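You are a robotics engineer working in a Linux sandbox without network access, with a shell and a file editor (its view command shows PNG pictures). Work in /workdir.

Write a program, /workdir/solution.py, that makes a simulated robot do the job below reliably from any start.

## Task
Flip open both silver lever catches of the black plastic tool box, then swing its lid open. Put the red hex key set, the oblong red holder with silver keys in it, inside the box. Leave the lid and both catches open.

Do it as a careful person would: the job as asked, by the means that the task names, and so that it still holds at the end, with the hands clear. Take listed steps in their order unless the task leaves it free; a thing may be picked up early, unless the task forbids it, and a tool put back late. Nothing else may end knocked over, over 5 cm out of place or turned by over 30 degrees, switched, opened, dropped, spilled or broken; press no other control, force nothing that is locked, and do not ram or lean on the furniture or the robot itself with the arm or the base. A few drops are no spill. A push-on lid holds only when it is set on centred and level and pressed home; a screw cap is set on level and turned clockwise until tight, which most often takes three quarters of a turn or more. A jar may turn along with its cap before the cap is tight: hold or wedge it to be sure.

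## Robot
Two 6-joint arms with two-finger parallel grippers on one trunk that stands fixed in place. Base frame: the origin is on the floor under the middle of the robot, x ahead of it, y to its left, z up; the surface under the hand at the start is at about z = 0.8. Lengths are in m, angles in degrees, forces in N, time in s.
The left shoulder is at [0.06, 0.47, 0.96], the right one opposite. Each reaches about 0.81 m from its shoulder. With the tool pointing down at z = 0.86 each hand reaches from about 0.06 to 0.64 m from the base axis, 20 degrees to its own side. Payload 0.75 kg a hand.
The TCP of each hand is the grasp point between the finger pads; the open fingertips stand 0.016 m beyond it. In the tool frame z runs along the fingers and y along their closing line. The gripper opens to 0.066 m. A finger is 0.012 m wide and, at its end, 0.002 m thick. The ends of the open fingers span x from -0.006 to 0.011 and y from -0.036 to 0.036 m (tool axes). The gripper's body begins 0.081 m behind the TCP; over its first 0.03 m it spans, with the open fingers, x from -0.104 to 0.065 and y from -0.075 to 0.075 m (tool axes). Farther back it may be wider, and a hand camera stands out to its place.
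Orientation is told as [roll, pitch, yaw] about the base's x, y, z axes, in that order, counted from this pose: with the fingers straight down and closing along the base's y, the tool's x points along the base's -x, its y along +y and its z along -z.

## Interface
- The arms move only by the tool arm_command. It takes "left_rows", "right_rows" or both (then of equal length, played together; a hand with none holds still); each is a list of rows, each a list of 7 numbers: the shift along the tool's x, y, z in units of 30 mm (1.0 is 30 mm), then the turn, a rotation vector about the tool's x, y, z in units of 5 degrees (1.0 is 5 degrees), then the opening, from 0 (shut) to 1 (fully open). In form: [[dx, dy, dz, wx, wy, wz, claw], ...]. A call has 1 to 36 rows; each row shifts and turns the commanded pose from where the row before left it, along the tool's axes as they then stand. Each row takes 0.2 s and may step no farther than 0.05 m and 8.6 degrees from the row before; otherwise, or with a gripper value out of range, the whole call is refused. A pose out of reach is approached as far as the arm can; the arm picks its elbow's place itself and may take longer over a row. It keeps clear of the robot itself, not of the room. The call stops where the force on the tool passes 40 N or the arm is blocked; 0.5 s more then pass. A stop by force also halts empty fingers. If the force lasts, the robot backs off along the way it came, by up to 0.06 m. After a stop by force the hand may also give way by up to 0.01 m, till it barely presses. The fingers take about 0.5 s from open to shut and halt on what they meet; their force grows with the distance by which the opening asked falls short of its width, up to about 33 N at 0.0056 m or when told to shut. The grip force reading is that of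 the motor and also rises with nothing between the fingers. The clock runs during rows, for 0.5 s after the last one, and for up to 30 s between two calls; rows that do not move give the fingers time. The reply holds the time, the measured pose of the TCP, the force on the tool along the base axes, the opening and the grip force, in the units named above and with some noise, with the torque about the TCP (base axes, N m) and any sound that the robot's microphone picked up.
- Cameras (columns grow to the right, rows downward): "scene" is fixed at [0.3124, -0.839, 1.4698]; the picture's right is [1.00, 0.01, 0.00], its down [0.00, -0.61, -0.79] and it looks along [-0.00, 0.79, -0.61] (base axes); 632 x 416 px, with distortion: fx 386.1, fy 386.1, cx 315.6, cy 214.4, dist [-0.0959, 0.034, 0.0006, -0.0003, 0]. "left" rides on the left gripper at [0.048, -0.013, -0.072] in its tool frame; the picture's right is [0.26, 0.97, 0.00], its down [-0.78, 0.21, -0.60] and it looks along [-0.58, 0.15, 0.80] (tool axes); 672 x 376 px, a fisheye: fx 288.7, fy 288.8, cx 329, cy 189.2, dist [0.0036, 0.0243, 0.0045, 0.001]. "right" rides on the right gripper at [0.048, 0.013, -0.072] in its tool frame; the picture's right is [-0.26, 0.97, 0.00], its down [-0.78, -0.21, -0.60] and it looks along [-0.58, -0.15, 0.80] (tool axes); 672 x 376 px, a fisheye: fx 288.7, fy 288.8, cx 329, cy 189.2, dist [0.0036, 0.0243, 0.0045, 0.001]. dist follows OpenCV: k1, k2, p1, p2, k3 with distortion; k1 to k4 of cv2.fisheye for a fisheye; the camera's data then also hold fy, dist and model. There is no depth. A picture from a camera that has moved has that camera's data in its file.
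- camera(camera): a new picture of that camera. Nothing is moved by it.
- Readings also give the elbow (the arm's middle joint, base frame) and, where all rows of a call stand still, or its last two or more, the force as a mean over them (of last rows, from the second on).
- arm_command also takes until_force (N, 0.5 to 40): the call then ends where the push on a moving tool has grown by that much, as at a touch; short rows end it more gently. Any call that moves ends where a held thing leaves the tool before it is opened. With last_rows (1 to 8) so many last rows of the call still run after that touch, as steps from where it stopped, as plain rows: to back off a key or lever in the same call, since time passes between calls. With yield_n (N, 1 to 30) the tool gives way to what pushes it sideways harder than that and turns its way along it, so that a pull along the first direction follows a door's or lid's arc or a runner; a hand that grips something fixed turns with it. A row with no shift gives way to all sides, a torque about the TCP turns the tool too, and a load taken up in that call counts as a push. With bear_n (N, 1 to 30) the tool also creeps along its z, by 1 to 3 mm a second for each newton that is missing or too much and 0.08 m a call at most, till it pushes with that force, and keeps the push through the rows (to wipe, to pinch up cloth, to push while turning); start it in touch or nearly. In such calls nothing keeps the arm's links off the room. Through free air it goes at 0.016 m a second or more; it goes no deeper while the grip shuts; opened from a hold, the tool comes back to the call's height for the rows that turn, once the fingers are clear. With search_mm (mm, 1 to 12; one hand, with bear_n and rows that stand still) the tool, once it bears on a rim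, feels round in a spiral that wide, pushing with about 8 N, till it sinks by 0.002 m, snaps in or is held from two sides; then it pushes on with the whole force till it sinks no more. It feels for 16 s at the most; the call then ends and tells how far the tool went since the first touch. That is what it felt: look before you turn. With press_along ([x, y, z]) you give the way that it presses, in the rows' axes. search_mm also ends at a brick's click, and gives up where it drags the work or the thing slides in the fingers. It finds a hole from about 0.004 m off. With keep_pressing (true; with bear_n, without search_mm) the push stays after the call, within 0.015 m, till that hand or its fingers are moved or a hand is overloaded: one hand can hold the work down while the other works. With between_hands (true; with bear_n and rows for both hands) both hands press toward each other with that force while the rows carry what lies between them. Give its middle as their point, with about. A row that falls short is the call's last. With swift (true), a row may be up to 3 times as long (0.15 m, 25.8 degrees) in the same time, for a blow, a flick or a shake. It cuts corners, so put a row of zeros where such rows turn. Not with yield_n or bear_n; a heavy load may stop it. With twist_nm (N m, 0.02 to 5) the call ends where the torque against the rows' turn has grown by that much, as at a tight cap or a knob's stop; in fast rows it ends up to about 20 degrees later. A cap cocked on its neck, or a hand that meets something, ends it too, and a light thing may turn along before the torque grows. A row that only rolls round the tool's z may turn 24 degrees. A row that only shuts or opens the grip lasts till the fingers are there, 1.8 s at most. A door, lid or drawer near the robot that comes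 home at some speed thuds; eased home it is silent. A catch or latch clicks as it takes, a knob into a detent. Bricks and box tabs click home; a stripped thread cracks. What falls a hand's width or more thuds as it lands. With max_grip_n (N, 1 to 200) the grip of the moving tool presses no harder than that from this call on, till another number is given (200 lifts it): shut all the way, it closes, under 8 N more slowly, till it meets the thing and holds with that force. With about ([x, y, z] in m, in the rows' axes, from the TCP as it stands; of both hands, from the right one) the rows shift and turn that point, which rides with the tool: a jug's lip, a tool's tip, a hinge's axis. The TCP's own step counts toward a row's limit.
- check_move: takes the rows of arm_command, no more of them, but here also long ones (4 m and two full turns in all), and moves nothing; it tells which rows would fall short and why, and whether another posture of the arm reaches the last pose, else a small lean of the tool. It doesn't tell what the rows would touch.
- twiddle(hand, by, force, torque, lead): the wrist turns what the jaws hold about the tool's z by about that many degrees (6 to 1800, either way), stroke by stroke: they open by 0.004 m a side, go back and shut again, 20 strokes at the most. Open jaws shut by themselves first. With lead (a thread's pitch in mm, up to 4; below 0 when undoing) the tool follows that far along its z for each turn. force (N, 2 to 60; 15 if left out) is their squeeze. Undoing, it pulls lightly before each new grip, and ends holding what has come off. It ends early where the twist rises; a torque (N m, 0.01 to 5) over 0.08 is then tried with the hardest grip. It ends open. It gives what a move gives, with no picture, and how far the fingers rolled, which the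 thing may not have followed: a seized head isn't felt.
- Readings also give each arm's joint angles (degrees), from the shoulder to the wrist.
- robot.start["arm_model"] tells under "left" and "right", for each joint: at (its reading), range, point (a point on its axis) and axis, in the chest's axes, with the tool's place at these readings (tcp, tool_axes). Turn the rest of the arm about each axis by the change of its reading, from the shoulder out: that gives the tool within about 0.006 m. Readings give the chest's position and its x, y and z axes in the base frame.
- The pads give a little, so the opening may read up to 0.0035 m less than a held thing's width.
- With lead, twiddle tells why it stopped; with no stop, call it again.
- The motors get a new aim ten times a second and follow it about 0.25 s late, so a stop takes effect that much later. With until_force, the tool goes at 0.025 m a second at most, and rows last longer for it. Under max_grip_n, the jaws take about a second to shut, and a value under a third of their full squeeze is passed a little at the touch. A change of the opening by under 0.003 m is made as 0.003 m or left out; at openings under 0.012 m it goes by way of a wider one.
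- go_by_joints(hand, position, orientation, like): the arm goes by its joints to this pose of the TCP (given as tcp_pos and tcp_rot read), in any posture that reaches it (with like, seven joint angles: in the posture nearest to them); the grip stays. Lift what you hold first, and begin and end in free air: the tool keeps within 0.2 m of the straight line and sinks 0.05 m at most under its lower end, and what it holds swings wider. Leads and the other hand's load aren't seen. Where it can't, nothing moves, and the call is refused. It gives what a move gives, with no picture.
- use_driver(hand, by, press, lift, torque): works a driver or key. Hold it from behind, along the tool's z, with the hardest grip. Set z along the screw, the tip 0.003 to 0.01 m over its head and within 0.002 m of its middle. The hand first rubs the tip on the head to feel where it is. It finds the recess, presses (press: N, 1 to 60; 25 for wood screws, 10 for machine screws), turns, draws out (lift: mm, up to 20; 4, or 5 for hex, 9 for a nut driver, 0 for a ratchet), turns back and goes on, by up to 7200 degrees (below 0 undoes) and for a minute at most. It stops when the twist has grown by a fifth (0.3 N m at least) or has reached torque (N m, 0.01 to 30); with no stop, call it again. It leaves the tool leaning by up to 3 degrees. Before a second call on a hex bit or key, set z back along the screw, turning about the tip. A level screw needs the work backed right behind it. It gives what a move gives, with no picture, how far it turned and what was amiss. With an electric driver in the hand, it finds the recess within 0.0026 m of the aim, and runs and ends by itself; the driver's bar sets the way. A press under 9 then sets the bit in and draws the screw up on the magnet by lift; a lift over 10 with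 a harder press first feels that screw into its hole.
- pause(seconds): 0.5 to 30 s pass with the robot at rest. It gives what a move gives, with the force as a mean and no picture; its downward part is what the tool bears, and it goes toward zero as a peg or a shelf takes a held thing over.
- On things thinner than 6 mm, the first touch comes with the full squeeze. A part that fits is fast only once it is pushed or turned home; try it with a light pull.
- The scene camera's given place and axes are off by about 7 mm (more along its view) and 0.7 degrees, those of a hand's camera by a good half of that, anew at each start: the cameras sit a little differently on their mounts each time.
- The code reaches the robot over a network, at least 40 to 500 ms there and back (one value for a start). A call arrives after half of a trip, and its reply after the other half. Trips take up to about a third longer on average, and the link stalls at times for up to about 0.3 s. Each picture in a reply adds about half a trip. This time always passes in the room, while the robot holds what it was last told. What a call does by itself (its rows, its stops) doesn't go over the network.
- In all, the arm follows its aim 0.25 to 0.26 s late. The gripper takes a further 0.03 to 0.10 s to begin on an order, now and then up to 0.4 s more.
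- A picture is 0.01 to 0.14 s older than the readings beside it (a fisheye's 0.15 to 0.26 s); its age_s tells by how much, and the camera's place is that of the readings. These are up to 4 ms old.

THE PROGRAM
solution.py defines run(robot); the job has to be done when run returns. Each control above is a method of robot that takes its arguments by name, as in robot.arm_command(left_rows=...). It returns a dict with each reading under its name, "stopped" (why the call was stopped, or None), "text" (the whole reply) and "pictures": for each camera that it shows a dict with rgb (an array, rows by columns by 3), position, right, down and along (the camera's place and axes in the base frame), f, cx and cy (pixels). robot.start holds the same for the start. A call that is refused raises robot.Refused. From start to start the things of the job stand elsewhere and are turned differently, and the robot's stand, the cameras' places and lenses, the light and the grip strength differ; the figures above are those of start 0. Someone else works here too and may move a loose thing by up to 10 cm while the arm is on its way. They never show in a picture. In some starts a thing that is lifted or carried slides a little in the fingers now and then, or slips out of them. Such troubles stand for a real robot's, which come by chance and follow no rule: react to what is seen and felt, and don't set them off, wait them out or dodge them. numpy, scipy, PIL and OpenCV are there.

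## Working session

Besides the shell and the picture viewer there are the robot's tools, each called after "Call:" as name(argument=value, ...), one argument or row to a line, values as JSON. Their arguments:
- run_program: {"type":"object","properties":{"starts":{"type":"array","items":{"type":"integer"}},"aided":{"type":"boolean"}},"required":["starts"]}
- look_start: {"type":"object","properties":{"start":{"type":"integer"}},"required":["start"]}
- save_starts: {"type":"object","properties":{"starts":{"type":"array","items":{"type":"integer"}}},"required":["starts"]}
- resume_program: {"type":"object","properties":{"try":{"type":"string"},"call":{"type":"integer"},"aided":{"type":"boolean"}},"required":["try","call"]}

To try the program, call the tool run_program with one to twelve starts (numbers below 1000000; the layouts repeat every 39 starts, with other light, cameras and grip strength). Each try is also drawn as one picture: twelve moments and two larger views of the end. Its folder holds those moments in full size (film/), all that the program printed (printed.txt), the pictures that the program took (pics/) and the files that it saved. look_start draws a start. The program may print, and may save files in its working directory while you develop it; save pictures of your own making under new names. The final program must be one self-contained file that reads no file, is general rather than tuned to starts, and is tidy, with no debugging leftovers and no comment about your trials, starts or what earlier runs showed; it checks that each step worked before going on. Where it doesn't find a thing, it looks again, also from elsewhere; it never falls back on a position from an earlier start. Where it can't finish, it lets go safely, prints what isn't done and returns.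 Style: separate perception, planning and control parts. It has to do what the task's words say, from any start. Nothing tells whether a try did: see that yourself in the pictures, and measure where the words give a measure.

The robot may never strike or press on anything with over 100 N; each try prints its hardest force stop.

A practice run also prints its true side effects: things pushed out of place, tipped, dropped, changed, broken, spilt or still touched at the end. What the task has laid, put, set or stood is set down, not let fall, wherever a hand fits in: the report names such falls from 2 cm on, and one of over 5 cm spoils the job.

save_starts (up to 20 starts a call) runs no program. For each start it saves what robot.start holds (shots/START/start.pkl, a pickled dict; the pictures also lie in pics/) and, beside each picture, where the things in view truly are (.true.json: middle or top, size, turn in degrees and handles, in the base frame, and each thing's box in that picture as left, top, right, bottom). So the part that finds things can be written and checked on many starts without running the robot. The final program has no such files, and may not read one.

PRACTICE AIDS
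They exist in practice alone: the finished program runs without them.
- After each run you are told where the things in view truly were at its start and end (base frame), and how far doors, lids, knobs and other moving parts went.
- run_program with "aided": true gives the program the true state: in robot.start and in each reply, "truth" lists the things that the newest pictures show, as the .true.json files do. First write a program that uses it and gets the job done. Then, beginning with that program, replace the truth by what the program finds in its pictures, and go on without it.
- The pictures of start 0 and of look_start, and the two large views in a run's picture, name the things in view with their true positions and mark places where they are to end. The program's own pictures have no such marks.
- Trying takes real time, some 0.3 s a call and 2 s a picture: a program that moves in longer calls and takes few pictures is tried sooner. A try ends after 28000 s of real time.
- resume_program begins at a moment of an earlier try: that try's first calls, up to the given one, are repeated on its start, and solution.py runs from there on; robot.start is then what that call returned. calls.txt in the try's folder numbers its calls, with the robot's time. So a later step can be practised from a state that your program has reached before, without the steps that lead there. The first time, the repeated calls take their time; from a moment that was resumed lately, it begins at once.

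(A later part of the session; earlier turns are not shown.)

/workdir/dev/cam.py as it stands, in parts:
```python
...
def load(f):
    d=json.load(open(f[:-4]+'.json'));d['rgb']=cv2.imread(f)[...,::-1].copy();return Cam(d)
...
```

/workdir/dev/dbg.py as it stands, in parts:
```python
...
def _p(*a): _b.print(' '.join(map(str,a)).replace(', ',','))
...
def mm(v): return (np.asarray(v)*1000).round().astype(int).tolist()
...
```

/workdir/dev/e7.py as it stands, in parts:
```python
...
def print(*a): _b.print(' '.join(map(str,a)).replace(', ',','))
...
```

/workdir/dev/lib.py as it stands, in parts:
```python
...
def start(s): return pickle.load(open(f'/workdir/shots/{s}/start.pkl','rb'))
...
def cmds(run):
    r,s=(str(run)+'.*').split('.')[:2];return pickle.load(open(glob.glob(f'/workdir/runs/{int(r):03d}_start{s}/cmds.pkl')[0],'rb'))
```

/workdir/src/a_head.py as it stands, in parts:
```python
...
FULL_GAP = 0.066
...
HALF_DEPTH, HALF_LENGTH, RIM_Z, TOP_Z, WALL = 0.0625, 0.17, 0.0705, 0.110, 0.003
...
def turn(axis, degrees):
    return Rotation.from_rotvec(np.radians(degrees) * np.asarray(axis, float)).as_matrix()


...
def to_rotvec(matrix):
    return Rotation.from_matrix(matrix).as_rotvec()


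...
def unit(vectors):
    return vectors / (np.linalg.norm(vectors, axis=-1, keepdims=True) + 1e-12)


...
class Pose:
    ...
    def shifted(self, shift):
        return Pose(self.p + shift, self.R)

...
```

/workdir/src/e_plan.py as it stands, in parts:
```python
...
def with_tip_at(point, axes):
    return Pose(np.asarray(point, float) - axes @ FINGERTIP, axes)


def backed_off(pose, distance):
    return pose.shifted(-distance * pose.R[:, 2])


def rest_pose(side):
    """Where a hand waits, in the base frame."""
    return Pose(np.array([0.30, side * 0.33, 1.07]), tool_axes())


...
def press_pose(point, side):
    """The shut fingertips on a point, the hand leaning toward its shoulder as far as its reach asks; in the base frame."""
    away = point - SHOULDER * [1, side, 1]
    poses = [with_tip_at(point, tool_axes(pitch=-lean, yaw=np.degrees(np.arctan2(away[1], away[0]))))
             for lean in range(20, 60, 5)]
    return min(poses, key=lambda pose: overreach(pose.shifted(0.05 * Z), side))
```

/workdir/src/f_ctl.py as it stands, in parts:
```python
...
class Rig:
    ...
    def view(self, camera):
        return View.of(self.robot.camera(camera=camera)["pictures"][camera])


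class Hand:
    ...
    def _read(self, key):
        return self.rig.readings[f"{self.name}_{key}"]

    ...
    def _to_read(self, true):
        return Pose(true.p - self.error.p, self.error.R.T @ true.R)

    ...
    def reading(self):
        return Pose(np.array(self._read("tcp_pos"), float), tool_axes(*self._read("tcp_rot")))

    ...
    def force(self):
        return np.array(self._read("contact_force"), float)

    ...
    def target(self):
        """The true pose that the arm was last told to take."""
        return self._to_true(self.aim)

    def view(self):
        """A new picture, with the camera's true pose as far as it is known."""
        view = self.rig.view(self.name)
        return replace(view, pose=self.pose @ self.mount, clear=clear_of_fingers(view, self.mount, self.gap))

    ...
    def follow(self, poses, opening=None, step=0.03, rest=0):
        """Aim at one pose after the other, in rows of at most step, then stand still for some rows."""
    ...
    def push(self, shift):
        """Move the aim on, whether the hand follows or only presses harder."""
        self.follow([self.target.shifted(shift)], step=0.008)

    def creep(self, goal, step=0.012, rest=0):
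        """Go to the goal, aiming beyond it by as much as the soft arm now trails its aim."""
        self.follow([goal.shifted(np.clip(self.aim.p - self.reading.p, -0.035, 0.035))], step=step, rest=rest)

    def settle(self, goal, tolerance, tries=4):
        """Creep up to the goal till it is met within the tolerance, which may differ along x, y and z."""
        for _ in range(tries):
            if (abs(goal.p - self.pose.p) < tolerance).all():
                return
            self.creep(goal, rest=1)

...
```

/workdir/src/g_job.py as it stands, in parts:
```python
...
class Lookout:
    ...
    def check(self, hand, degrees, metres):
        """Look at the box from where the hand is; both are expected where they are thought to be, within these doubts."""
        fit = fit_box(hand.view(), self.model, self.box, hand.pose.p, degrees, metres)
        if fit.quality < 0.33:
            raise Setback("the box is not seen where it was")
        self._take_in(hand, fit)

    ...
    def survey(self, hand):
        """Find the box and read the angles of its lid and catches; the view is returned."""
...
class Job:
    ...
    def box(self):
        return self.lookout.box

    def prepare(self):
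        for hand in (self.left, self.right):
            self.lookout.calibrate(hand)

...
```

```bash
cd /workdir; cat src/g_job.py
```

```text
# ======================================================================================
# Control: looking at the work
# ======================================================================================

class Lookout:
    """Keeps track of the box and the key set, and of the hands' errors on the way."""

    def __init__(self, rig):
        self.rig = rig
        self.box = None
        self.angles = {"lid": 0, "right": 0, "left": 0}
        self.aligned = set()

    @property
    def model(self):
        return box_model(**self.angles)

    def calibrate(self, hand):
        """Measure how the hand's camera sits, from its own open fingers seen against the bench."""
        views = [hand.first_view]
        for x, y, pitch in ((0.36, 0.36, 20), (0.40, 0.44, 25), (0.38, 0.30, 30)):
            hand.follow([rest_pose(hand.side), Pose(np.array([x, hand.side * y, 1.02]), tool_axes(pitch=pitch))], 1, rest=2)
            views.append(hand.view())
            fit = fit_mount(views, hand.given_mount)
            if fit.quality > 0.6:
                break
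        if fit.quality > 0.4:
            hand.mount = fit.pose
        hand.follow([rest_pose(hand.side)])

    def _take_in(self, hand, fit):
        """The box stands upright on the bench: so a fit tells its place and heading, and the hand's height and tilt.

        Only at a hand's first sight of the box is a difference in heading put down to the hand.
        """
        in_box = fit.pose @ hand.mount.inverse()
        yaw = (hand.pose @ in_box.inverse()).yaw
        if hand.name not in self.aligned and self.box is not None and abs(yaw - self.box.yaw) < 8:
            yaw = self.box.yaw
        self.aligned.add(hand.name)
        x, y, _ = hand.pose.p - turn(Z, yaw) @ in_box.p
        self.box = Pose.upright(x, y, BENCH_Z, yaw)
        hand.correct(self.box @ in_box)

    def check(self, hand, degrees, metres):
        """Look at the box from where the hand is; both are expected where they are thought to be, within these doubts."""
        fit = fit_box(hand.view(), self.model, self.box, hand.pose.p, degrees, metres)
        if fit.quality < 0.33:
            raise Setback("the box is not seen where it was")
        self._take_in(hand, fit)

    def _stations(self):
        """Places over which to look for the box: where it was, where the scene camera sees it, along the bench."""
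        if self.box is not None:
            yield self.box
        view = self.rig.view("scene")
        fit = search_box(view, self.model, 0.7)
        if fit.quality > 0.4:
            box = view.pose @ fit.pose.inverse()
            self.box = Pose.upright(*on_level(view.pose.p, [box.p - view.pose.p] * np.ones((1, 3)), BENCH_Z)[0], BENCH_Z, box.yaw)
            yield self.box
        for x, y in ((0.45, -0.10), (0.42, 0.05), (0.48, -0.25)):
            yield Pose.upright(x, y, BENCH_Z, 0)

    def survey(self, hand):
        """Find the box and read the angles of its lid and catches; the view is returned."""
        for station in self._stations():
            hand.follow([station @ overview_pose(hand.side)], 1, rest=2)
            view = hand.view()
            degrees = 1.5 if hand.name in self.aligned else 3.0
            lids = (0, LID_OPEN) if min(self.angles["right"], self.angles["left"]) > 0 else (0,)
            fits = {lid: search_box(view, box_model(**{**self.angles, "lid": lid}), degrees, [station]) for lid in lids}
            lid = max(fits, key=lambda angle: fits[angle].merit)
            if fits[lid].quality > 0.38:
                self._take_in(hand, fits[lid])
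                in_box = replace(view, pose=fits[lid].pose)
                self.angles = {"lid": lid, **{name: catch_angle(in_box, name) for name in CATCH_Y}}
                return replace(view, pose=hand.pose @ hand.mount)
        raise Setback("the box is not found")

    def keys_in_box(self, hand):
        hand.follow([self.box @ inside_view_pose()], 1, rest=2)
        self.check(hand, 2.0, 0.008)
        view = hand.view()
        keys = find_keys(replace(view, clear=view.clear * self._opening_in(view)), BENCH_Z + FLOOR_Z)
        return keys is not None

    def _opening_in(self, view):
        """1 where the view looks into the open box."""
        corners = [[s * HALF_DEPTH, t * HALF_LENGTH, RIM_Z] for s, t in ((-1, -1), (-1, 1), (1, 1), (1, -1))]
        rim = np.vstack([spaced(a, b, 20) for a, b in zip(corners, corners[1:] + corners[:1])])
        return cv2.fillPoly(np.zeros_like(view.clear), [np.int32(view.pixels(self.box(rim)))], 1)

    def search_keys(self, hand):
        for pose in search_poses():
            hand.follow([pose], 1, rest=2)
            keys = find_keys(hand.view(), BENCH_Z)
            if keys is not None:
                return keys.pose
        keys = find_keys(self.rig.view("scene"), BENCH_Z)
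        if keys is None:
            raise Setback("the hex key set is not found")
        return keys.pose


# ======================================================================================
# Control: the steps of the job
# ======================================================================================

class Job:
    def __init__(self, robot):
        self.rig = Rig(robot)
        self.right, self.left = self.rig.hands["right"], self.rig.hands["left"]
        self.lookout = Lookout(self.rig)

    @property
    def box(self):
        return self.lookout.box

    def prepare(self):
        for hand in (self.left, self.right):
            self.lookout.calibrate(hand)

    def hold_box(self, hand):
        """Take the handle and bear down on it, since the box is too light to stay put by itself."""
        grip = handle_grip(hand.side)
        hand.follow([self.box @ backed_off(grip, 0.11).shifted(0.02 * Z), self.box @ backed_off(grip, 0.08)], 1, rest=2)
        self.lookout.check(hand, 2.0, 0.006)
        hand.creep(self.box @ backed_off(grip, 0.02), step=0.02)
        hand.settle(self.box @ grip, 0.004)
        hand.set_gap(0)
        if not hand.holds(0.006, 0.018):
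            raise Setback("the handle is not between the fingers")
        hand.relax()
        hand.push(-0.022 * Z)
        for _ in range(5):
            if hand.force[2] > 22:
                break
            hand.push(-0.008 * Z)
        hand.push(0.003 * self.box.R[:, 0])

    def let_go_of_box(self, hand):
        hand.relax()
        hand.set_gap(0.026)
        hand.follow([backed_off(hand.pose, 0.05).shifted(0.02 * Z)], step=0.015)

    def open_catch(self, name):
        hand, holder = (self.right, self.left) if name == "right" else (self.left, self.right)
        if "left" not in self.lookout.aligned:
            self.right.follow([rest_pose(self.right.side)])
            self.lookout.survey(self.left)
        hand.follow([rest_pose(hand.side)])
        self.hold_box(holder)
        self.pinch_catch(hand, name)
        self.swing_catch(hand, holder, name)
        hand.relax()
        hand.set_gap(0.056)
        hand.follow([hand.pose.shifted(self.box.R @ [-0.02, 0, 0.07]), rest_pose(hand.side)], 1)
        self.let_go_of_box(holder)
        self.lookout.angles[name] = CATCH_OPEN

    def pinch_catch(self, hand, name):
        pinch = catch_pinch(name, self.lookout.angles[name])
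        hand.follow([self.box @ pinch.shifted([-0.06, hand.side * 0.08, 0.07]), self.box @ pinch.shifted([-0.035, 0, 0.04])], 1, rest=2)
        self.lookout.check(hand, 2.0, 0.008)
        hand.creep(self.box @ pinch.shifted([-0.010, 0, 0.012]), rest=2)
        self.lookout.check(hand, 1.5, 0.004)
        hand.settle(self.box @ pinch, [0.002, 0.006, 0.003])
        hand.set_gap(0)
        if not hand.holds(0.031, 0.039):
            raise Setback(f"the {name} catch is not between the fingers")

    def swing_catch(self, hand, holder, name):
        """Pull along the catch's arc, harder while it sticks, till it is felt to lie on its stop."""
        anchor, lead, before = holder.pose.p, 0.010, -np.inf
        for _ in range(30):
            drift = (holder.pose.p - anchor) * [1, 1, 0]
            box = self.box.shifted(drift)
            tip = box.inverse()(hand.pose(FINGERTIP))
            angle = pinch_angle(tip)
            if angle > CATCH_OPEN + 3 or (angle > CATCH_OPEN - 20 and hand.force[2] > 15):
                return
            if angle < before + 3:
                lead += 0.004
            elif angle > before + 12:
                lead = max(0.016, lead - 0.012)
            if lead > 0.055 or not hand.holds(0.031, 0.039):
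                break
            if drift @ box.R[:, 0] < -0.004 and holder.force @ box.R[:, 0] > -22:
                holder.push(0.004 * box.R[:, 0])
            aside = (tip[1] - CATCH_Y[name]) * Y
            hand.follow([box @ catch_pinch(name, min(angle, CATCH_OPEN - 5), lead).shifted(aside)], step=0.006)
            before = angle
        raise Setback(f"the {name} catch did not swing open")

    def open_lid(self):
        hand, under_lip = self.right, lid_hook(-3)
        hand.follow([self.box @ under_lip.shifted([-0.05, 0, 0.05])], 1, rest=2)
        self.lookout.check(hand, 2.0, 0.008)
        hand.settle(self.box @ under_lip.shifted([-0.025, 0, 0]), 0.004)
        self.lookout.check(hand, 1.5, 0.004)
        hand.set_gap(0.033)
        hand.settle(self.box @ under_lip, [0.002, 0.008, 0.003])
        for _ in range(6):
            if hand.pose.p[2] > (self.box @ lid_hook(2)).p[2]:
                break
            hand.push(0.008 * Z)
        for angle in np.arange(8, LID_OPEN - 6, 6):
            hand.creep(self.box @ lid_hook(angle), step=0.007)
        hand.follow([hand.pose.shifted(self.box.R @ [-0.08, 0, 0.02])])
        self.lookout.angles["lid"] = LID_OPEN

    def stow_keys(self):
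        hand = self.right
        grasp, taken_at = self.pick_keys(hand)
        try:
            self.lay_keys_in_box(hand, grasp)
        except Setback:
            if hand.holds(0.022, 0.040):
                self.put_back(hand, taken_at)
            raise

    def pick_keys(self, hand):
        """Close in on the set, looking again at each height, and take it; the grasp and the tool's pose are returned."""
        keys = self.lookout.search_keys(hand)
        rises = [0.13, 0.055]
        for _ in range(6):
            grasp = choose_grasp(keys, self.box, self.lookout.model)
            if rises[0] > 0.1:
                hand.follow([grasp.on(keys).shifted(0.22 * Z), grasp.on(keys).shifted(rises[0] * Z)], 1, rest=2)
            else:
                hand.creep(grasp.on(keys).shifted(rises[0] * Z), step=0.02, rest=2)
            sighting = find_keys(hand.view(), BENCH_Z)
            if sighting is None:
                raise Setback("the hex key set is not seen where it was")
            heading = keys.yaw + wrap(sighting.pose.yaw - keys.yaw, 180)
            far_off = np.linalg.norm(sighting.pose.p - keys.p) > 0.4 * rises[0] or abs(heading - keys.yaw) > 15
            keys = Pose.upright(*sighting.pose.p, heading)
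            rises = [0.13, 0.055] if far_off else rises[1:]
            if not rises:
                break
        else:
            raise Setback("the hex key set does not keep its place")
        goal = grasp.on(keys)
        hand.settle(goal.shifted(0.032 * Z), [0.004, 0.004, 0.008], tries=3)
        hand.settle(goal, [0.006, 0.006, 0.003], tries=2)
        hand.set_gap(0)
        if not hand.holds(0.022, 0.040):
            raise Setback("the hex key set is not between the fingers")
        return grasp, hand.pose

    def lay_keys_in_box(self, hand, grasp):
        place = grasp.inside_box()
        above = place.shifted(0.115 * Z)
        height = BENCH_Z + above.p[2]
        beside = self.box @ Pose(above.p * [1, 0, 1] - (HALF_LENGTH + 0.10) * Y, above.R)
        hand.follow([Pose(np.r_[hand.pose.p[:2], height + 0.02], hand.pose.R)], step=0.02)
        hand.follow([Pose(beside.p + 0.02 * Z, hand.pose.R), beside.shifted(0.02 * Z)], rest=2)
        self.lookout.check(hand, 2.0, 0.008)
        hand.creep(self.box @ above, step=0.02, rest=2)
        self.lookout.check(hand, 1.5, 0.005)
        hand.settle(self.box @ above.shifted(-0.025 * Z), [0.004, 0.008, 0.008], tries=3)
        hand.creep(self.box @ place.shifted(0.02 * Z))
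        hand.creep(self.box @ place.shifted(-0.008 * Z), step=0.007, rest=1)
        hand.set_gap(0.048)
        hand.relax()
        hand.follow([hand.pose.shifted(0.04 * Z), hand.pose.shifted(0.14 * Z)], step=0.02)

    def put_back(self, hand, taken_at):
        height = BENCH_Z + 0.17
        hand.follow([Pose(np.r_[hand.pose.p[:2], height], hand.pose.R), Pose(np.r_[taken_at.p[:2], height], taken_at.R)])
        hand.creep(taken_at.shifted(0.03 * Z), step=0.02)
        hand.creep(taken_at.shifted(-0.005 * Z), step=0.007, rest=1)

    def withdraw(self):
        """Let go of everything and bring both hands to rest."""
        for hand in (self.right, self.left):
            rest = rest_pose(hand.side)
            if np.linalg.norm(hand.pose.p - rest.p) < 0.03:
                continue
            if hand.opening == 0:
                hand.relax()
                hand.set_gap(min(hand.gap + 0.014, FULL_GAP))
            if hand.pose.p[2] < BENCH_Z + 0.20:
                clear = backed_off(hand.pose, 0.04)
                hand.follow([clear, Pose(np.r_[clear.p[:2], max(clear.p[2], BENCH_Z + 0.20)], clear.R)], step=0.02)
            hand.follow([rest], 1)

    def steps_left(self):
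        """Look at the box; what is still to do is returned in its order, as pairs of a name and a step."""
        self.lookout.survey(self.right)
        angles = self.lookout.angles
        steps = [(f"open the {name} catch", functools.partial(self.open_catch, name))
                 for name in CATCH_Y if angles[name] < CATCH_OPEN - 15]
        if angles["lid"] < LID_OPEN:
            steps.append(("open the lid", self.open_lid))
        if angles["lid"] < LID_OPEN or not self.lookout.keys_in_box(self.right):
            steps.append(("put the hex key set in the box", self.stow_keys))
        return steps


def run(robot):
    job = Job(robot)
    job.prepare()
    tries = collections.Counter()
    for _ in range(14):
        try:
            steps = job.steps_left()
            if not steps:
                break
            name, step = steps[0]
            tries[name] += 1
            if tries[name] > 3:
                break
            print("step:", name)
            step()
        except Setback as setback:
            print("setback:", setback)
        job.withdraw()
    job.withdraw()
    print("left:", [name for name, _ in steps])
```

```bash
cd /workdir; for f in dev/x1.py dev/dbg.py dev/mk.sh dev/mx.sh dev/log.sh dev/lib.py dev/arm.py dev/v1.py dev/v4.py; do echo "=== $f"; cat $f; done
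```

```text
=== dev/x1.py

def press(job,hand):
    lk=job.lookout
    P=press_pose(lk.box([-.032,0,TOP_Z]),hand.side)
    hand.follow([P.shifted(.09*Z),P.shifted(.03*Z)],0,rest=1)
    hand.creep(P.shifted(.002*Z))
    out=unit(P.R[:,2]*[1,1,0])
    hand.push(.025*(-Z-.2*out))
    for _ in range(6):
        if hand.force[2]>27: break
        hand.push(.008*(-Z-.2*out))
def _run(robot):
    job=Job(robot);job.prepare();lk=job.lookout
    lk.survey(job.right);job.right.follow([rest_pose(-1)]);lk.survey(job.left);press(job,job.left)
    hand=job.right;s=hand.side
    lk.survey(hand) if 0 else None
    hand.follow([lk.box@pry_pose(s,.10).shifted([-.02,0,.08]),lk.box@pry_pose(s,.08).shifted([-.012,0,0])],1,rest=2)
    lk.check(hand,2,.010)
    hand.settle(lk.box@pry_pose(s,.04),.002)
    lk.check(hand,1,.003)
    hand.settle(lk.box@pry_pose(s,.022),.0015)
    hand.view()
    hand.creep(lk.box@pry_pose(s,.008),step=.005,rest=1)
    hand.view()
    hand.creep(lk.box@pry_pose(s,-.003),step=.005,rest=1)
    hand.view()
    off=hand.target.p-(lk.box@pry_pose(s)).p
    for a in(28,34,40,46,52,58):
        hand.follow([(lk.box@pry_pose(s,slant=a)).shifted(off)],rest=2);_p('tq',hand._read('ft_torque'),_rpy(hand.aim.R),_rpy(hand.reading.R))
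        hand.view()
=== dev/dbg.py


import pickle as _pk, builtins as _b, atexit as _ae
import traceback as _tb
_CMD=[];_LOG=[];_T={}
def _p(*a): _b.print(' '.join(map(str,a)).replace(', ',','))
def _rpy(R): return Rotation.from_matrix(R@np.diag([-1.,1,-1])).as_euler('xyz',degrees=True).round().astype(int).tolist()
def mm(v): return (np.asarray(v)*1000).round().astype(int).tolist()
def _note(r):
    for x in r.get('truth',[]) or []:
        if ('size' in x and 'centre' in x) or 'now' in x: _T[x['name']]=x
def state():
    T=_T;s=''
    for k,n in(('right tool box catch','R'),('left tool box catch','L'),('tool box lid','lid')):
        if k in T: s+=f" {n}={T[k]['now']:.0f}"
    for k,n in(('tool box','box'),('hex key set','hex')):
        if k in T: s+=f" {n}={mm(T[k]['centre'])},{T[k]['yaw']:.0f}"
    return s
_cmd=Rig.command
def _command(self,**a):
    h='right' if 'right_rows' in a else 'left';aim=self.hands[h].aim
    try: _cmd(self,**a)
    finally:
        r=self.readings;_note(r);_CMD.append(dict(hand=h,aim=(aim.p,aim.R),r={k:v for k,v in r.items() if k not in('pictures','truth','text','arm_model')},truth=dict(_T),by=[f.name for f in _tb.extract_stack()[-7:-1]]))
        extra=[l for l in r['text'].split('\n') if not l.startswith(('chest','time','stopped','stops so')) and not any(k in l.split(':')[0] for k in('tcp_','_force','mean force','torque','finger_','joint','elbow'))]
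        _p(f" [{r['time']} {h[0]}{len(a[h+'_rows'])}] p={mm(r[h+'_tcp_pos'])} lag={mm(aim.p-r[h+'_tcp_pos'])} F={np.round(r[h+'_contact_force']).astype(int).tolist()} g={r[h+'_finger_gap']*1000:.1f}"+state(),*['!!'+e[:130] for e in extra])
Rig.command=_command
def _view(self,camera):
    r=self.robot.camera(camera=camera);_note(r);v=View.of(r['pictures'][camera]);self.last=r['pictures'][camera];return v
Rig.view=_view
_hv=Hand.view
import sys as _sys
def _hview(self):
    v=_hv(self);f=_sys._getframe(1);lk=_LK[0]
    _LOG.append(dict(pic={k:x for k,x in self.rig.last.items()},hand=self.name,pose=(self.pose.p,self.pose.R),read=(self.reading.p,self.reading.R),mount=(self.mount.p,self.mount.R),given=(self.given_mount.p,self.given_mount.R),gap=self.gap,truth=dict(_T),box=lk.box and(lk.box.p,lk.box.R),angles=dict(lk.angles),
        by=f.f_code.co_name,step=f.f_back.f_code.co_name,doubt=(f.f_locals.get('degrees'),f.f_locals.get('metres')),time=self.rig.readings['time']))
    return v
Hand.view=_hview
_LK=[None];_li=Lookout.__init__
def _linit(self,rig): _li(self,rig);_LK[0]=self;_note(rig.robot.start)
Lookout.__init__=_linit
_ti=Lookout._take_in
def _take(self,hand,fit):
    _ti(self,hand,fit)
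    _p('look',len(_LOG)-1,_LOG[-1]['step'],hand.name[0],round(fit.quality,2),round(fit.support),'box',mm(self.box.p[:2]),round(self.box.yaw,1),'errz',mm(hand.error.p[2]),np.degrees(to_rotvec(hand.error.R)).round(1).tolist(),'tip',mm(self.box.inverse()(hand.pose(FINGERTIP))),_rpy(self.box.R.T@hand.pose.R))
Lookout._take_in=_take
_sv=Lookout.survey
def _survey(self,hand):
    v=_sv(self,hand);_p('survey',self.angles,'true',state());return v
Lookout.survey=_survey
_fm=fit_mount
def fit_mount(v,n):
    f=_fm(v,n);_p('mount',mm(f.pose.p-n.p),round(f.quality,2));return f
_fk=find_keys
def find_keys(v,fl):
    k=_fk(v,fl);_p('keys',len(_LOG)-1,k and(mm(k.pose.p),round(k.pose.yaw),round(k.misfit*1000,1),round(k.share_seen,2)));return k
_cg=choose_grasp
def choose_grasp(*a):
    g=_cg(*a);_p(g);return g
_run=run
def run(robot):
    try: _run(robot)
    finally:
        for e in _LOG: e['pic']['rgb']=cv2.imencode('.png',np.asarray(e['pic']['rgb']))[1]
        _pk.dump(_LOG,open('looks.pkl','wb'));_pk.dump((_CMD,robot.start['arm_model']),open('cmds.pkl','wb'));_b.print(' '*3000)
=== dev/mk.sh
#!/bin/bash
cd /workdir; if [ "$1" = final ]; then cat src/[a-g]_*.py > solution.py; else cat src/[a-g]_*.py dev/dbg.py > solution.py; fi; python3 -c "import ast;ast.parse(open('solution.py').read())"
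=== dev/mx.sh
#!/bin/bash
cd /workdir; cat src/[a-g]_*.py dev/dbg.py dev/$1.py > solution.py; python3 -c "import ast;ast.parse(open('solution.py').read())"
=== dev/log.sh
#!/bin/bash
# log.sh RUN [from] [to]: the printed log without unchanged truth
python3 - "$@" <<'P'
import sys,glob,re
r,s=(sys.argv[1]+'.*').split('.')[:2];f=glob.glob(f'/workdir/runs/{int(r):03d}_start{s}/printed.txt')[0]
lo=float(sys.argv[2]) if len(sys.argv)>2 else 0;hi=float(sys.argv[3]) if len(sys.argv)>3 else 1e9
last={};t=0
for l in open(f):
    l=l.rstrip()
    if not l: continue
    m=re.match(r' \[([\d.]+)',l)
    if m:
        t=float(m[1]);out=[]
        for w in l.split(' '):
            k=w.split('=')[0]
            if k in('R','L','lid','box','hex','g'):
                kk=k+(l.split(' ')[2][0] if k=='g' else '');w=w.replace('=-0','=0') if k in('R','L','lid') else w
                if last.get(kk)==w: continue
                last[kk]=w
            out.append(w)
        l=' '.join(out)
    if lo<=t<=hi: print(l[:230])
P
=== dev/lib.py
import glob,json,pickle,cv2,numpy as np,time
exec(''.join(open(f).read() for f in sorted(glob.glob('/workdir/src/[a-e]_*.py'))),globals())
def start(s): return pickle.load(open(f'/workdir/shots/{s}/start.pkl','rb'))
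def truth(s):
    t={}
    for c in ['left','right','scene']:
        for x in json.load(open(f'/workdir/shots/{s}/pics/000_{c}.true.json'))['things']: t[x['name']]=x
    return t
def loadpic(f):
    d=json.load(open(f[:-4]+'.json'));d['rgb']=cv2.imread(f)[...,::-1].copy();return d
def paint(view,outline=None,sc=1,g=.6,im=None):
    if im is None:
        im=(255*(view.rgb[...,::-1]/255.)**g).astype('uint8');im[view.clear<.5]//=2
        im=cv2.resize(im,None,fx=sc,fy=sc,interpolation=cv2.INTER_CUBIC)
    if outline is not None:
        o=outline.visible_in(view)
        for u,s in zip(view.pixels(o.points),o.looks): cv2.circle(im,np.int32(((u+.5)*sc-.5)*16),16,{1:(0,255,0),-1:(0,0,255),0:(255,255,0),2:(0,255,255)}[s],-1,cv2.LINE_AA,4)
    return im
def sheet(ims,cols,f,sc=1):
    h=max(i.shape[0] for i in ims);w=max(i.shape[1] for i in ims);out=np.zeros((h*((len(ims)+cols-1)//cols),w*cols,3),'uint8')
    for k,i in enumerate(ims): out[k//cols*h:][:i.shape[0],k%cols*w:k%cols*w+i.shape[1]]=i
    cv2.imwrite(f,cv2.resize(out,None,fx=sc,fy=sc,interpolation=cv2.INTER_AREA))
def label(im,t): cv2.putText(im,t,(5,18),0,.6,(0,255,255),2);return im
def looks(run):
    r,s=(str(run)+'.*').split('.')[:2];f=glob.glob(f'/workdir/runs/{int(r):03d}_start{s}/looks.pkl')[0];L=pickle.load(open(f,'rb'))
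    for k,e in enumerate(L):
        e['id']=f'{run}.{k}';e['pic']['rgb']=cv2.imdecode(e['pic']['rgb'],1)
        for n in('pose','read','mount','given','box'): e[n]=e[n] and Pose(*e[n])
        v=View.of(e['pic']);e['view']=replace(v,pose=e['pose']@e['mount'],clear=clear_of_fingers(v,e['mount'],e['gap']))
        T=e['truth']
        if 'tool box' in T:
            b=T['tool box'];e['tbox']=Pose.upright(*b['centre'][:2],.8,b['yaw']+90)
            e['tang']={n:T[k]['now'] if k in T else 0 for n,k in(('lid','tool box lid'),('right','right tool box catch'),('left','left tool box catch'))}
    return L
def cmds(run):
    r,s=(str(run)+'.*').split('.')[:2];return pickle.load(open(glob.glob(f'/workdir/runs/{int(r):03d}_start{s}/cmds.pkl')[0],'rb'))
=== dev/arm.py
from lib import *
JI=[0,1,3,4,5,6]
def fk(m,q):
    T=IDENTITY;ax=[];pt=[]
    for i in JI:
        a=T.R@unit(np.array(m['axis'][i]));p=T(np.array(m['point'][i]));ax.append(a);pt.append(p)
        T=Pose.about(p,turn(a,q[i]-m['at'][i]))@T
    t=T(np.array(m['tcp']))
    J=np.array([np.r_[np.cross(a,t-p),a] for a,p in zip(ax,pt)]).T
    return t+[0,0,.96],J
def rows(run):
    C,M=cmds(run);out=[];prev={}
    for c in C:
        h=c['hand'];r=c['r'];q=np.array(r[h+'_joint angles']);t,J=fk(M[h],q)
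        aim=Pose(*c['aim']);now=Pose(np.array(r[h+'_tcp_pos']),tool_axes(*r[h+'_tcp_rot']))
        d=np.r_[aim.p-now.p,to_rotvec(aim.R@now.R.T)];dq=np.linalg.solve(J,d)
        w=np.r_[r[h+'_contact_force'],r[h+'_ft_torque']];tau=-J.T@w
        out.append(dict(h=h,t=r['time'],dq=dq,tau=tau,J=J,w=w,move=(q-prev.get(h,q))[JI],by=c['by'],stopped=r['stopped'],fkerr=t-now.p,truth=c['truth']));prev[h]=q
    return out
if __name__=='__main__':
  for run in('15.1','15.2','15.3','15.4'):
    R=rows(run)
    for h in SIDE:
        Q=[r for r in R if r['h']==h and not r['stopped']]
        dq=np.array([r['dq'] for r in Q]);tau=np.array([r['tau'] for r in Q])
        K=(dq*tau).sum(0)/(dq*dq).sum(0)
        free=[r for r in Q if not any(b in('hold_box','swing_catch','let_go_of_box') for b in r['by'])]
        fr=[np.median([r['tau'][i]*np.sign(r['move'][i]) for r in free if abs(r['move'][i])>2]) for i in range(6)]
        print(run,h,'K',K.round(),'res',(tau-K*dq).std(0).round(2),'fric',np.round(fr,2))
=== dev/v1.py
from lib import *
import sys
L=looks(sys.argv[1]);ims=[]
for k in map(int,sys.argv[2:]):
    e=L[k];m=box_model(**{n:round(a) for n,a in e['tang'].items()})
    f=fit_box(e['view'],m,e['tbox'],e['pose'].p,2,.008);v=replace(e['view'],pose=f.pose)
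    ims.append(label(paint(v,m.outline(f.pose.p),sc=1.5),f"{e['id']} {e['step']} {f.quality:.2f} {f.support:.0f}"))
sheet(ims,2,'../view/a.png')
=== dev/v4.py
from lib import *
import sys
L=looks(sys.argv[1]);ims=[]
for k in map(int,sys.argv[2:]):
    e=L[k];im=(255*(e['view'].rgb[...,::-1]/255.)**.5).astype('uint8')
    ims.append(label(cv2.resize(im[20:220,150:400],None,fx=2,fy=2,interpolation=cv2.INTER_CUBIC)[::-1,::-1].copy(),e['id']))
sheet(ims,4,'../view/a.png')
```

```bash
cd /workdir; ls runs/018_start3 runs/018_start3/film; dev/log.sh 18 | tail -45; python3 -c "
import pickle;s=pickle.load(open('shots/3/start.pkl','rb'));print(s['arm_model']['right'])"
```

```text
runs/018_start3:
calls.txt
cmds.pkl
film
film.png
looks.pkl
pics
printed.txt
solution.py

runs/018_start3/film:
00_0s.png
01_5s.png
02_5s.png
03_10s.png
04_18s.png
05_26s.png
06_26s.png
07_35s.png
08_41s.png
09_47s.png
10_47s.png
11_52s.png
 [3.6 l15] p=[358,360,1021] lag=[2,0,-1] F=[-14,3,-6] g=66.0 R=0 L=0 lid=0 box=[450,-50,837],-90 hex=[316,-371,814],-67
mount [1,-3,0] 0.86
 [5.3 l3] p=[302,331,1067] lag=[-2,-1,3] F=[11,-5,6]
 [7.9 r10] p=[358,-360,1020] lag=[2,0,0] F=[-13,-4,-6] g=66.0
mount [-4,-1,3] 0.87
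 [9.5 r3] p=[302,-329,1068] lag=[-2,-1,2] F=[10,5,7]
 [13.5 r9] p=[277,-151,1001] lag=[1,5,-1] F=[-5,-11,-2]
look 2 _survey r 0.8 217 box [453,-53] 0.6 errz 4 [-0.2,0.0,0.3] tip [-173,-96,190] [0,-18,0]
survey {'lid': 0,'right': 0,'left': 0} true  R=0 L=0 lid=-0 box=[450,-50,837],-90 hex=[316,-371,814],-67
 [17.7 r7] p=[299,-329,1060] lag=[1,-1,6] F=[0,0,-8]
 [20.8 l12] p=[292,48,1004] lag=[1,-2,-4] F=[-6,16,-5]
look 3 _survey l 0.73 215 box [460,-44] 0.6 errz 5 [-3.5,3.0,4.9] tip [-164,93,194] [-4,-15,6]
survey {'lid': 0,'right': 0,'left': 0} true  R=0 L=0 lid=-0 box=[450,-50,837],-90 hex=[316,-371,814],-67
 [25.8 l12] p=[424,-39,959] lag=[1,1,-10] F=[1,-4,7] g=0.0
 [27.2 l4] p=[424,-40,922] lag=[1,2,-11] F=[3,-6,9]
 [28.6 l4] p=[425,-41,922] lag=[-2,7,-35] F=[7,-8,23] box=[451,-52,837],-90
 [29.7 l2] p=[425,-42,922] lag=[-3,9,-43] F=[6,-10,26] box=[452,-52,837],-90
 [30.7 l2] p=[426,-42,922] lag=[-5,10,-51] F=[6,-10,31] box=[452,-53,837],-90
 [35.4 r20] p=[320,-210,902] lag=[-2,-1,-6] F=[2,1,7]
look 4 _run r 0.53 149 box [455,-47] 1.3 errz -2 [-0.1,-0.3,0.3] tip [-132,-148,92] [-24,-56,91]
 [37.5 r5] p=[336,-187,877] lag=[2,1,-2] F=[-9,-5,6]
 [38.6 r2] p=[338,-184,879] lag=[3,0,-1] F=[-7,-4,0]
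look 5 _run r 0.46 117 box [455,-47] 1.3 errz -2 [-0.1,-0.3,0.3] tip [-114,-122,69] [-22,-55,90]
 [40.2 r3] p=[347,-172,873] lag=[3,0,-3] F=[-6,-8,5]
 [41.3 r2] p=[348,-171,871] lag=[2,0,-3] F=[-6,-6,6]
 [43.0 r4] p=[352,-162,862] lag=[1,1,-2] F=[-6,-6,7]
 [44.7 r4] p=[355,-154,857] lag=[2,2,-2] F=[-12,-13,7] g=65.5 box=[454,-52,837],-90
 [45.7 r3] p=[357,-153,857] lag=[-1,5,-4] F=[-7,-10,4] g=65.3 box=[454,-51,837],-89 !!right hand out of reach,approached as far as the arm can: row 1 (row 1: joint 6 at its end (1 is at the shoulder); short by 0.003
tq [0.37,-0.33,-0.17] [-27,-55,91] [-22,-55,89]
 [46.8 r3] p=[358,-153,857] lag=[0,8,-6] F=[-10,-11,4] g=65.5 !!right hand out of reach,approached as far as the arm can: row 1 (row 1: joint 6 at its end (1 is at the shoulder); short by 0.004
tq [0.48,-0.45,-0.33] [-33,-55,91] [-22,-55,89]
 [47.9 r3] p=[358,-153,857] lag=[0,11,-8] F=[-8,-12,3] g=65.6 !!right hand out of reach,approached as far as the arm can: row 1 (row 1: joint 6 at its end (1 is at the shoulder); short by 0.004
tq [0.38,-0.51,-0.25] [-39,-55,91] [-22,-55,89]
 [49.2 r3] p=[358,-152,857] lag=[1,13,-10] F=[-8,-13,4] g=65.5 box=[455,-51,837],-89 !!right hand out of reach,approached as far as the arm can: row 1 (row 1: joint 6 at its end (1 is at the shoulder); short by 0.004
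tq [0.47,-0.22,-0.08] [-45,-55,91] [-22,-55,89]
 [50.3 r3] p=[358,-152,857] lag=[2,16,-12] F=[-8,-10,4] !!right hand out of reach,approached as far as the arm can: row 1 (row 1: joint 6 at its end (1 is at the shoulder); short by 0.004
tq [0.26,-0.11,-0.36] [-51,-55,91] [-22,-55,88]
 [51.4 r3] p=[358,-152,857] lag=[4,19,-14] F=[-8,-10,2] g=65.3 !!right hand out of reach,approached as far as the arm can: row 1 (row 1: joint 6 at its end (1 is at the shoulder); short by 0.004
tq [0.37,-0.14,-0.05] [-57,-55,91] [-22,-55,88]
{'at': [49.38, 2.03, 0.0, 78.06, -0.01, 100.63, 49.23], 'range': [[-175.0, 175.0], [-104.0, 70.0], [0.0, 0.0], [2.0, 178.0], [-175.0, 175.0], [-105.0, 126.0], [-175.0, 175.0]], 'point': [[0.06, -0.47, -0.048], [0.06, -0.47, 0.0], [0.06, -0.47, 0.0], [0.1057, -0.4168, 0.2977], [0.2339, -0.2672, 0.3321], [0.298, -0.1924, 0.3493], [0.2972, -0.1935, 0.2446]], 'axis': [[0.0, 0.0, 1.0], [-0.7591, 0.651, 0.0], [0.0, 0.0, 0.0], [-0.7591, 0.651, 0.0], [0.6413, 0.7477, 0.1721], [-0.759, 0.651, -0.0002], [-0.0081, -0.0097, -0.9999]], 'slides': [False, False, False, False, False, False, False], 'tcp': [0.2965, -0.1944, 0.1496], 'tool_axes': [[-1.0, -0.0019, 0.0073], [-0.002, 1.0, -0.0097], [-0.0073, -0.0097, -0.9999]]}
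```

View /workdir/start0/pics/000_scene.png

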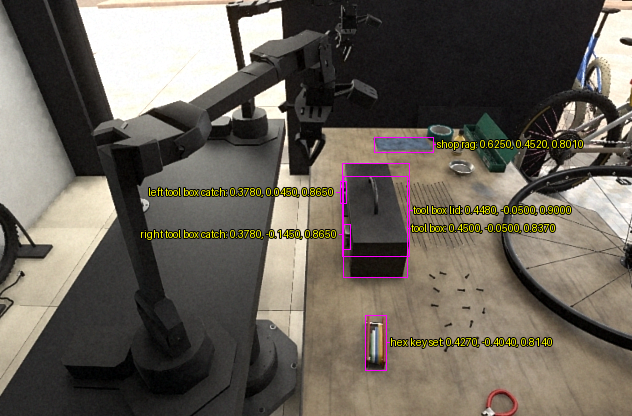

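```bash
cd /workdir/dev; python3 -c "
from lib import *
C,M=cmds(18)
for c in C[-14:]: print(c['r']['time'],c['r']['right_joint angles'],c['r']['right_elbow'])
"; python3 arm.py; grep -n "out of reach" ../runs/018_start3/calls.txt | head -2; tail -5 ../runs/018_start3/calls.txt | cut -c1-300; rm -f ../view/a.png; python3 v4.py 18 4 5 6 7 8 9 12 14
```

```text
30.7 [29.9, -15.1, 0.0, 105.5, 0.6, 90.0, 30.4] [0.0422, -0.4799, 1.265]
35.4 [30.2, -0.8, 0.0, 149.2, 125.4, 35.2, -165.1] [0.1079, -0.442, 1.261]
37.5 [32.7, 8.2, 0.0, 144.1, 131.0, 36.4, -170.1] [0.146, -0.4149, 1.2481]
38.6 [32.7, 8.3, 0.0, 143.2, 129.7, 36.0, -168.7] [0.146, -0.4149, 1.2481]
40.2 [34.0, 11.3, 0.0, 140.5, 132.2, 35.9, -170.1] [0.1569, -0.405, 1.2429]
41.3 [34.1, 11.7, 0.0, 140.3, 132.7, 35.9, -170.6] [0.1589, -0.403, 1.242]
43.0 [35.3, 14.5, 0.0, 138.5, 135.1, 35.9, -172.2] [0.1681, -0.393, 1.2359]
44.7 [36.3, 16.2, 0.0, 137.0, 136.6, 35.7, -172.9] [0.1729, -0.3869, 1.2319]
45.7 [36.9, 16.4, 0.0, 137.0, 139.7, 35.5, -174.6] [0.1731, -0.385, 1.2309]
46.8 [36.9, 16.4, 0.0, 137.0, 139.8, 35.5, -174.7] [0.1731, -0.385, 1.2309]
47.9 [37.1, 16.4, 0.0, 136.9, 140.3, 35.2, -174.9] [0.1731, -0.385, 1.2309]
49.2 [37.3, 16.4, 0.0, 136.9, 140.8, 35.0, -175.0] [0.173, -0.384, 1.231]
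50.3 [37.3, 16.4, 0.0, 136.9, 141.2, 35.0, -175.1] [0.173, -0.384, 1.231]
51.4 [37.6, 16.2, 0.0, 136.8, 141.4, 34.1, -175.3] [0.1719, -0.3841, 1.2319]
15.1 right K [ 94. 197. 275.  22. 121.   4.] res [0.73 2.01 2.09 0.63 1.41 0.06] fric [ 0.15 -0.06  3.96 -0.03  2.61  0.02]
15.1 left K [171. 191. 254.  23.  87.   2.] res [0.96 2.6  2.79 0.39 2.24 0.05] fric [ 0.34 -0.15  4.11  0.3   3.05  0.03]
15.2 right K [ 96. 184. 303.  33. 148.  -2.] res [0.8  2.01 1.82 0.65 1.58 0.09] fric [ 0.24 -0.09  4.04  0.    2.56 -0.  ]
15.2 left K [116. 178. 326.  41. 120.   1.] res [1.   2.7  2.32 0.67 2.28 0.06] fric [ 0.2  -0.42  4.54  0.03  3.17  0.  ]
15.3 right K [ 97.   6. 324.  99. 177.  -4.] res [0.47 1.46 2.11 0.52 1.83 0.06] fric [ 0.18 -0.67  3.18  0.15  2.39  0.01]
15.3 left K [151. 217. 306.  16.  76.   4.] res [0.81 2.53 2.37 0.45 1.99 0.05] fric [ 0.48 -0.06  3.89  0.01  1.16 -0.  ]
15.4 right K [146. 182. 257.   3. 119.   5.] res [0.89 1.81 1.72 0.5  1.46 0.11] fric [ 0.21 -0.1   2.39 -0.03  2.19  0.01]
15.4 left K [106. 178. 381.  49.  95.   2.] res [0.75 2.75 1.99 1.21 2.16 0.1 ] fric [0.47 1.82 3.8  0.05 0.19 0.01]
37 49.3 s camera
38 50.3 s arm_command
39 50.4 s camera
40 51.4 s arm_command
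41 51.5 s camera
```

View /workdir/runs/018_start3/film/11_52s.png

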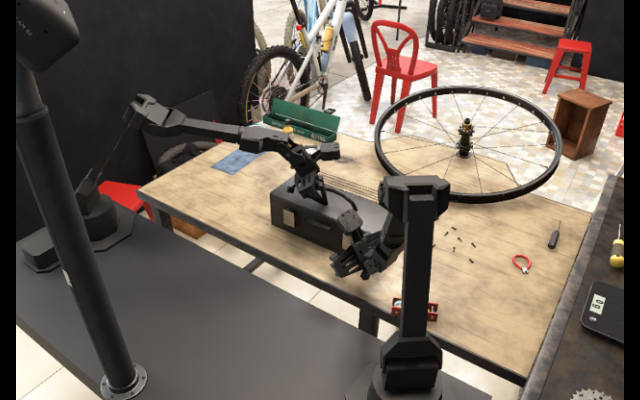

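```bash
cd /workdir; cat > dev/x2.py <<'E'

PRY_GAP=.038
def pry_pose(side, back=0.0, twist=0, slant=22, dip=38, x=-HALF_DEPTH-.004, z=0.055, depth=0.012):
    lean = turn(X, side * dip) @ turn(Z, side * slant) @ turn(-Y, twist)
    along, closing = lean @ (-side * Y), lean @ (side * X)
    axes = np.stack([np.cross(closing, along), closing, along], 1)
    tip = np.array([x, side * (0.113 - depth), z])
    return backed_off(with_tip_at(tip - side * PRY_GAP / 2 * closing, axes), back)
def by_joints(hand,pose,bend):
    read=hand._to_read(pose)
    like=[-hand.side*40,0,0,110,0,bend,0]
    r=hand.rig.robot.go_by_joints(hand=hand.name,position=read.p.tolist(),orientation=Rotation.from_matrix(read.R@np.diag([-1.,1,-1])).as_euler('xyz',degrees=True).tolist(),like=like)
    hand.rig.readings.update(r);hand.aim=read
    _p('joints',r['time'],r['stopped'],hand._read('joint angles'),mm(hand.aim.p-hand.reading.p),r['text'][:0])
def press(job,hand):
    lk=job.lookout
    P=press_pose(lk.box([-.030,0,TOP_Z]),hand.side)
    hand.follow([P.shifted(.09*Z),P.shifted(.03*Z)],0,rest=1)
    hand.creep(P.shifted(.002*Z))
    out=unit(P.R[:,2]*[1,1,0])
    hand.push(.025*(-Z-.2*out))
    for _ in range(6):
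        if hand.force[2]>27: break
        hand.push(.008*(-Z-.2*out))
def _run(robot):
    job=Job(robot);job.prepare();lk=job.lookout
    lk.survey(job.right);job.right.follow([rest_pose(-1)]);lk.survey(job.left);press(job,job.left)
    hand=job.right;s=hand.side
    by_joints(hand,lk.box@pry_pose(s,.14).shifted([-.02,0,.07]),-40)
    hand.follow([],PRY_GAP/FULL_GAP,rest=2)
    lk.check(hand,3,.012)
    hand.follow([lk.box@pry_pose(s,.08).shifted([-.012,0,0])],rest=2)
    lk.check(hand,2,.006)
    hand.settle(lk.box@pry_pose(s,.04),.002)
    lk.check(hand,1,.003)
    hand.settle(lk.box@pry_pose(s,.024),.0015)
    hand.view()
    hand.creep(lk.box@pry_pose(s,.008),step=.005,rest=1)
    hand.creep(lk.box@pry_pose(s,-.003),step=.005,rest=1)
    hand.view()
    off=hand.target.p-(lk.box@pry_pose(s)).p
    for a in(10,20,30,40,50,60):
        hand.follow([(lk.box@pry_pose(s,twist=a)).shifted(off)],rest=2);_p('tq',hand._read('ft_torque'),np.degrees(to_rotvec(hand.reading.R.T@hand.aim.R)).round(1),hand._read('joint angles'))
        if a%20==0: hand.view()
    for a,x,z,d in((30,-.074,.056,38),(0,-.082,.056,40),(0,-.090,.050,44),(0,-.095,.042,48),(0,-.095,.036,50),(0,-.095,.030,50)):
        hand.creep(lk.box@pry_pose(s,twist=a,x=x,z=z,dip=d),step=.005,rest=1)
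    hand.view()
E
dev/mx.sh x2
```

```text
(no output)
```

Call:
run_program(
  starts=[3],
  aided=true,
)

```text
start 3: the program crashed; ended at 57 s after 41 calls; force stops 0; side effects: tool case lid is still touched; picture: runs/019_start3/film.png
truly, at the start (base frame, m): left tool box catch middle [0.378, 0.045, 0.865], turned to 0.0 degrees (shut 0.0, open 80.0); right tool box catch middle [0.378, -0.145, 0.865], turned to 0.0 degrees (shut 0.0, open 80.0); tool box lid middle [0.448, -0.05, 0.9], turned to -0.0 degrees (shut 0.0, open 105.0); hex key set middle [0.316, -0.371, 0.814], turned -67.0 degrees; tool box middle [0.45, -0.05, 0.837], turned -90.0 degrees
truly, at the end (base frame, m): left tool box catch middle [0.385, 0.046, 0.865], turned to 0.0 degrees (shut 0.0, open 80.0); right tool box catch middle [0.379, -0.144, 0.858], turned to 35.0 degrees (shut 0.0, open 80.0); tool box lid middle [0.459, -0.046, 0.9], turned to -0.0 degrees (shut 0.0, open 105.0); hex key set middle [0.316, -0.371, 0.814], turned -67.0 degrees; tool box middle [0.46, -0.046, 0.837], turned -88.0 degrees; spoke nipple middle [0.582, -0.22, 0.803], turned -136.0 degrees; spoke nipple middle [0.61, -0.211, 0.803], turned -116.0 degrees; spoke middle [0.674, 0.024, 0.802], turned 178.0 degrees; spoke middle [0.686, 0.033, 0.802], turned 178.0 degrees; spoke middle [0.701, 0.039, 0.802], turned 5.0 degrees; spoke nipple middle [0.667, -0.22, 0.803], turned 144.0 degrees; spoke middle [0.715, 0.042, 0.802], turned 6.0 degrees; spoke nipple middle [0.568, -0.414, 0.803], turned 151.0 degrees; spoke nipple middle [0.634, -0.397, 0.803], turned -28.0 degrees
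truly, parts that move: left tool box catch turns from 0 (shut) to 80 (open) degrees: 0 at the start, 0 to 0 on the way, 0 at the end; right tool box catch turns from 0 (shut) to 80 (open) degrees: 0 at the start, 0 to 35 on the way, 35 at the end; tool box lid turns from 0 (shut) to 105 (open) degrees: -0 at the start, -0 to -0 on the way, -0 at the end; kitchen scale tare button slides from 0 (shut) to 2 (open) mm: -0 at the start, -0 to -0 on the way, -0 at the end
                                                                                                                                                                                                                                                                                                                                                                                                                                                                                                                                                                                                                                                                                                                                                                                                                                                                                                                                                                                                                                                                                                                                                                                                                                                                        
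Traceback (most recent call last):
  File "solution.py", line 1232, in run
    try: _run(robot)
         ~~~~^^^^^^^
  File "solution.py", line 1281, in _run
    hand.creep(lk.box@pry_pose(s,twist=a,x=x,z=z,dip=d),step=.005,rest=1)
    ~~~~~~~~~~^^^^^^^^^^^^^^^^^^^^^^^^^^^^^^^^^^^^^^^^^^^^^^^^^^^^^^^^^^^
  File "solution.py", line 830, in creep
    self.follow([goal.shifted(np.clip(self.aim.p - self.reading.p, -0.035, 0.035))], step=step, rest=rest)
    ~~~~~~~~~~~^^^^^^^^^^^^^^^^^^^^^^^^^^^^^^^^^^^^^^^^^^^^^^^^^^^^^^^^^^^^^^^^^^^^^^^^^^^^^^^^^^^^^^^^^^^
  File "solution.py", line 822, in follow
    self.rig.command(**{f"{self.name}_rows": rows[first:first + 36]})
    ~~~~~~~~~~~~~~~~^^^^^^^^^^^^^^^^^^^^^^^^^^^^^^^^^^^^^^^^^^^^^^^^^
  File "solution.py", line 1192, in _command
    try: _cmd(self,**a)
         ~~~~^^^^^^^^^^
  File "solution.py", line 751, in command
    raise Setback(reply["stopped"])
<run_path>.Setback: stopped in row 4 (right hand): the arm was blocked (hand on something outside); the commanded pose is now the measured one
```

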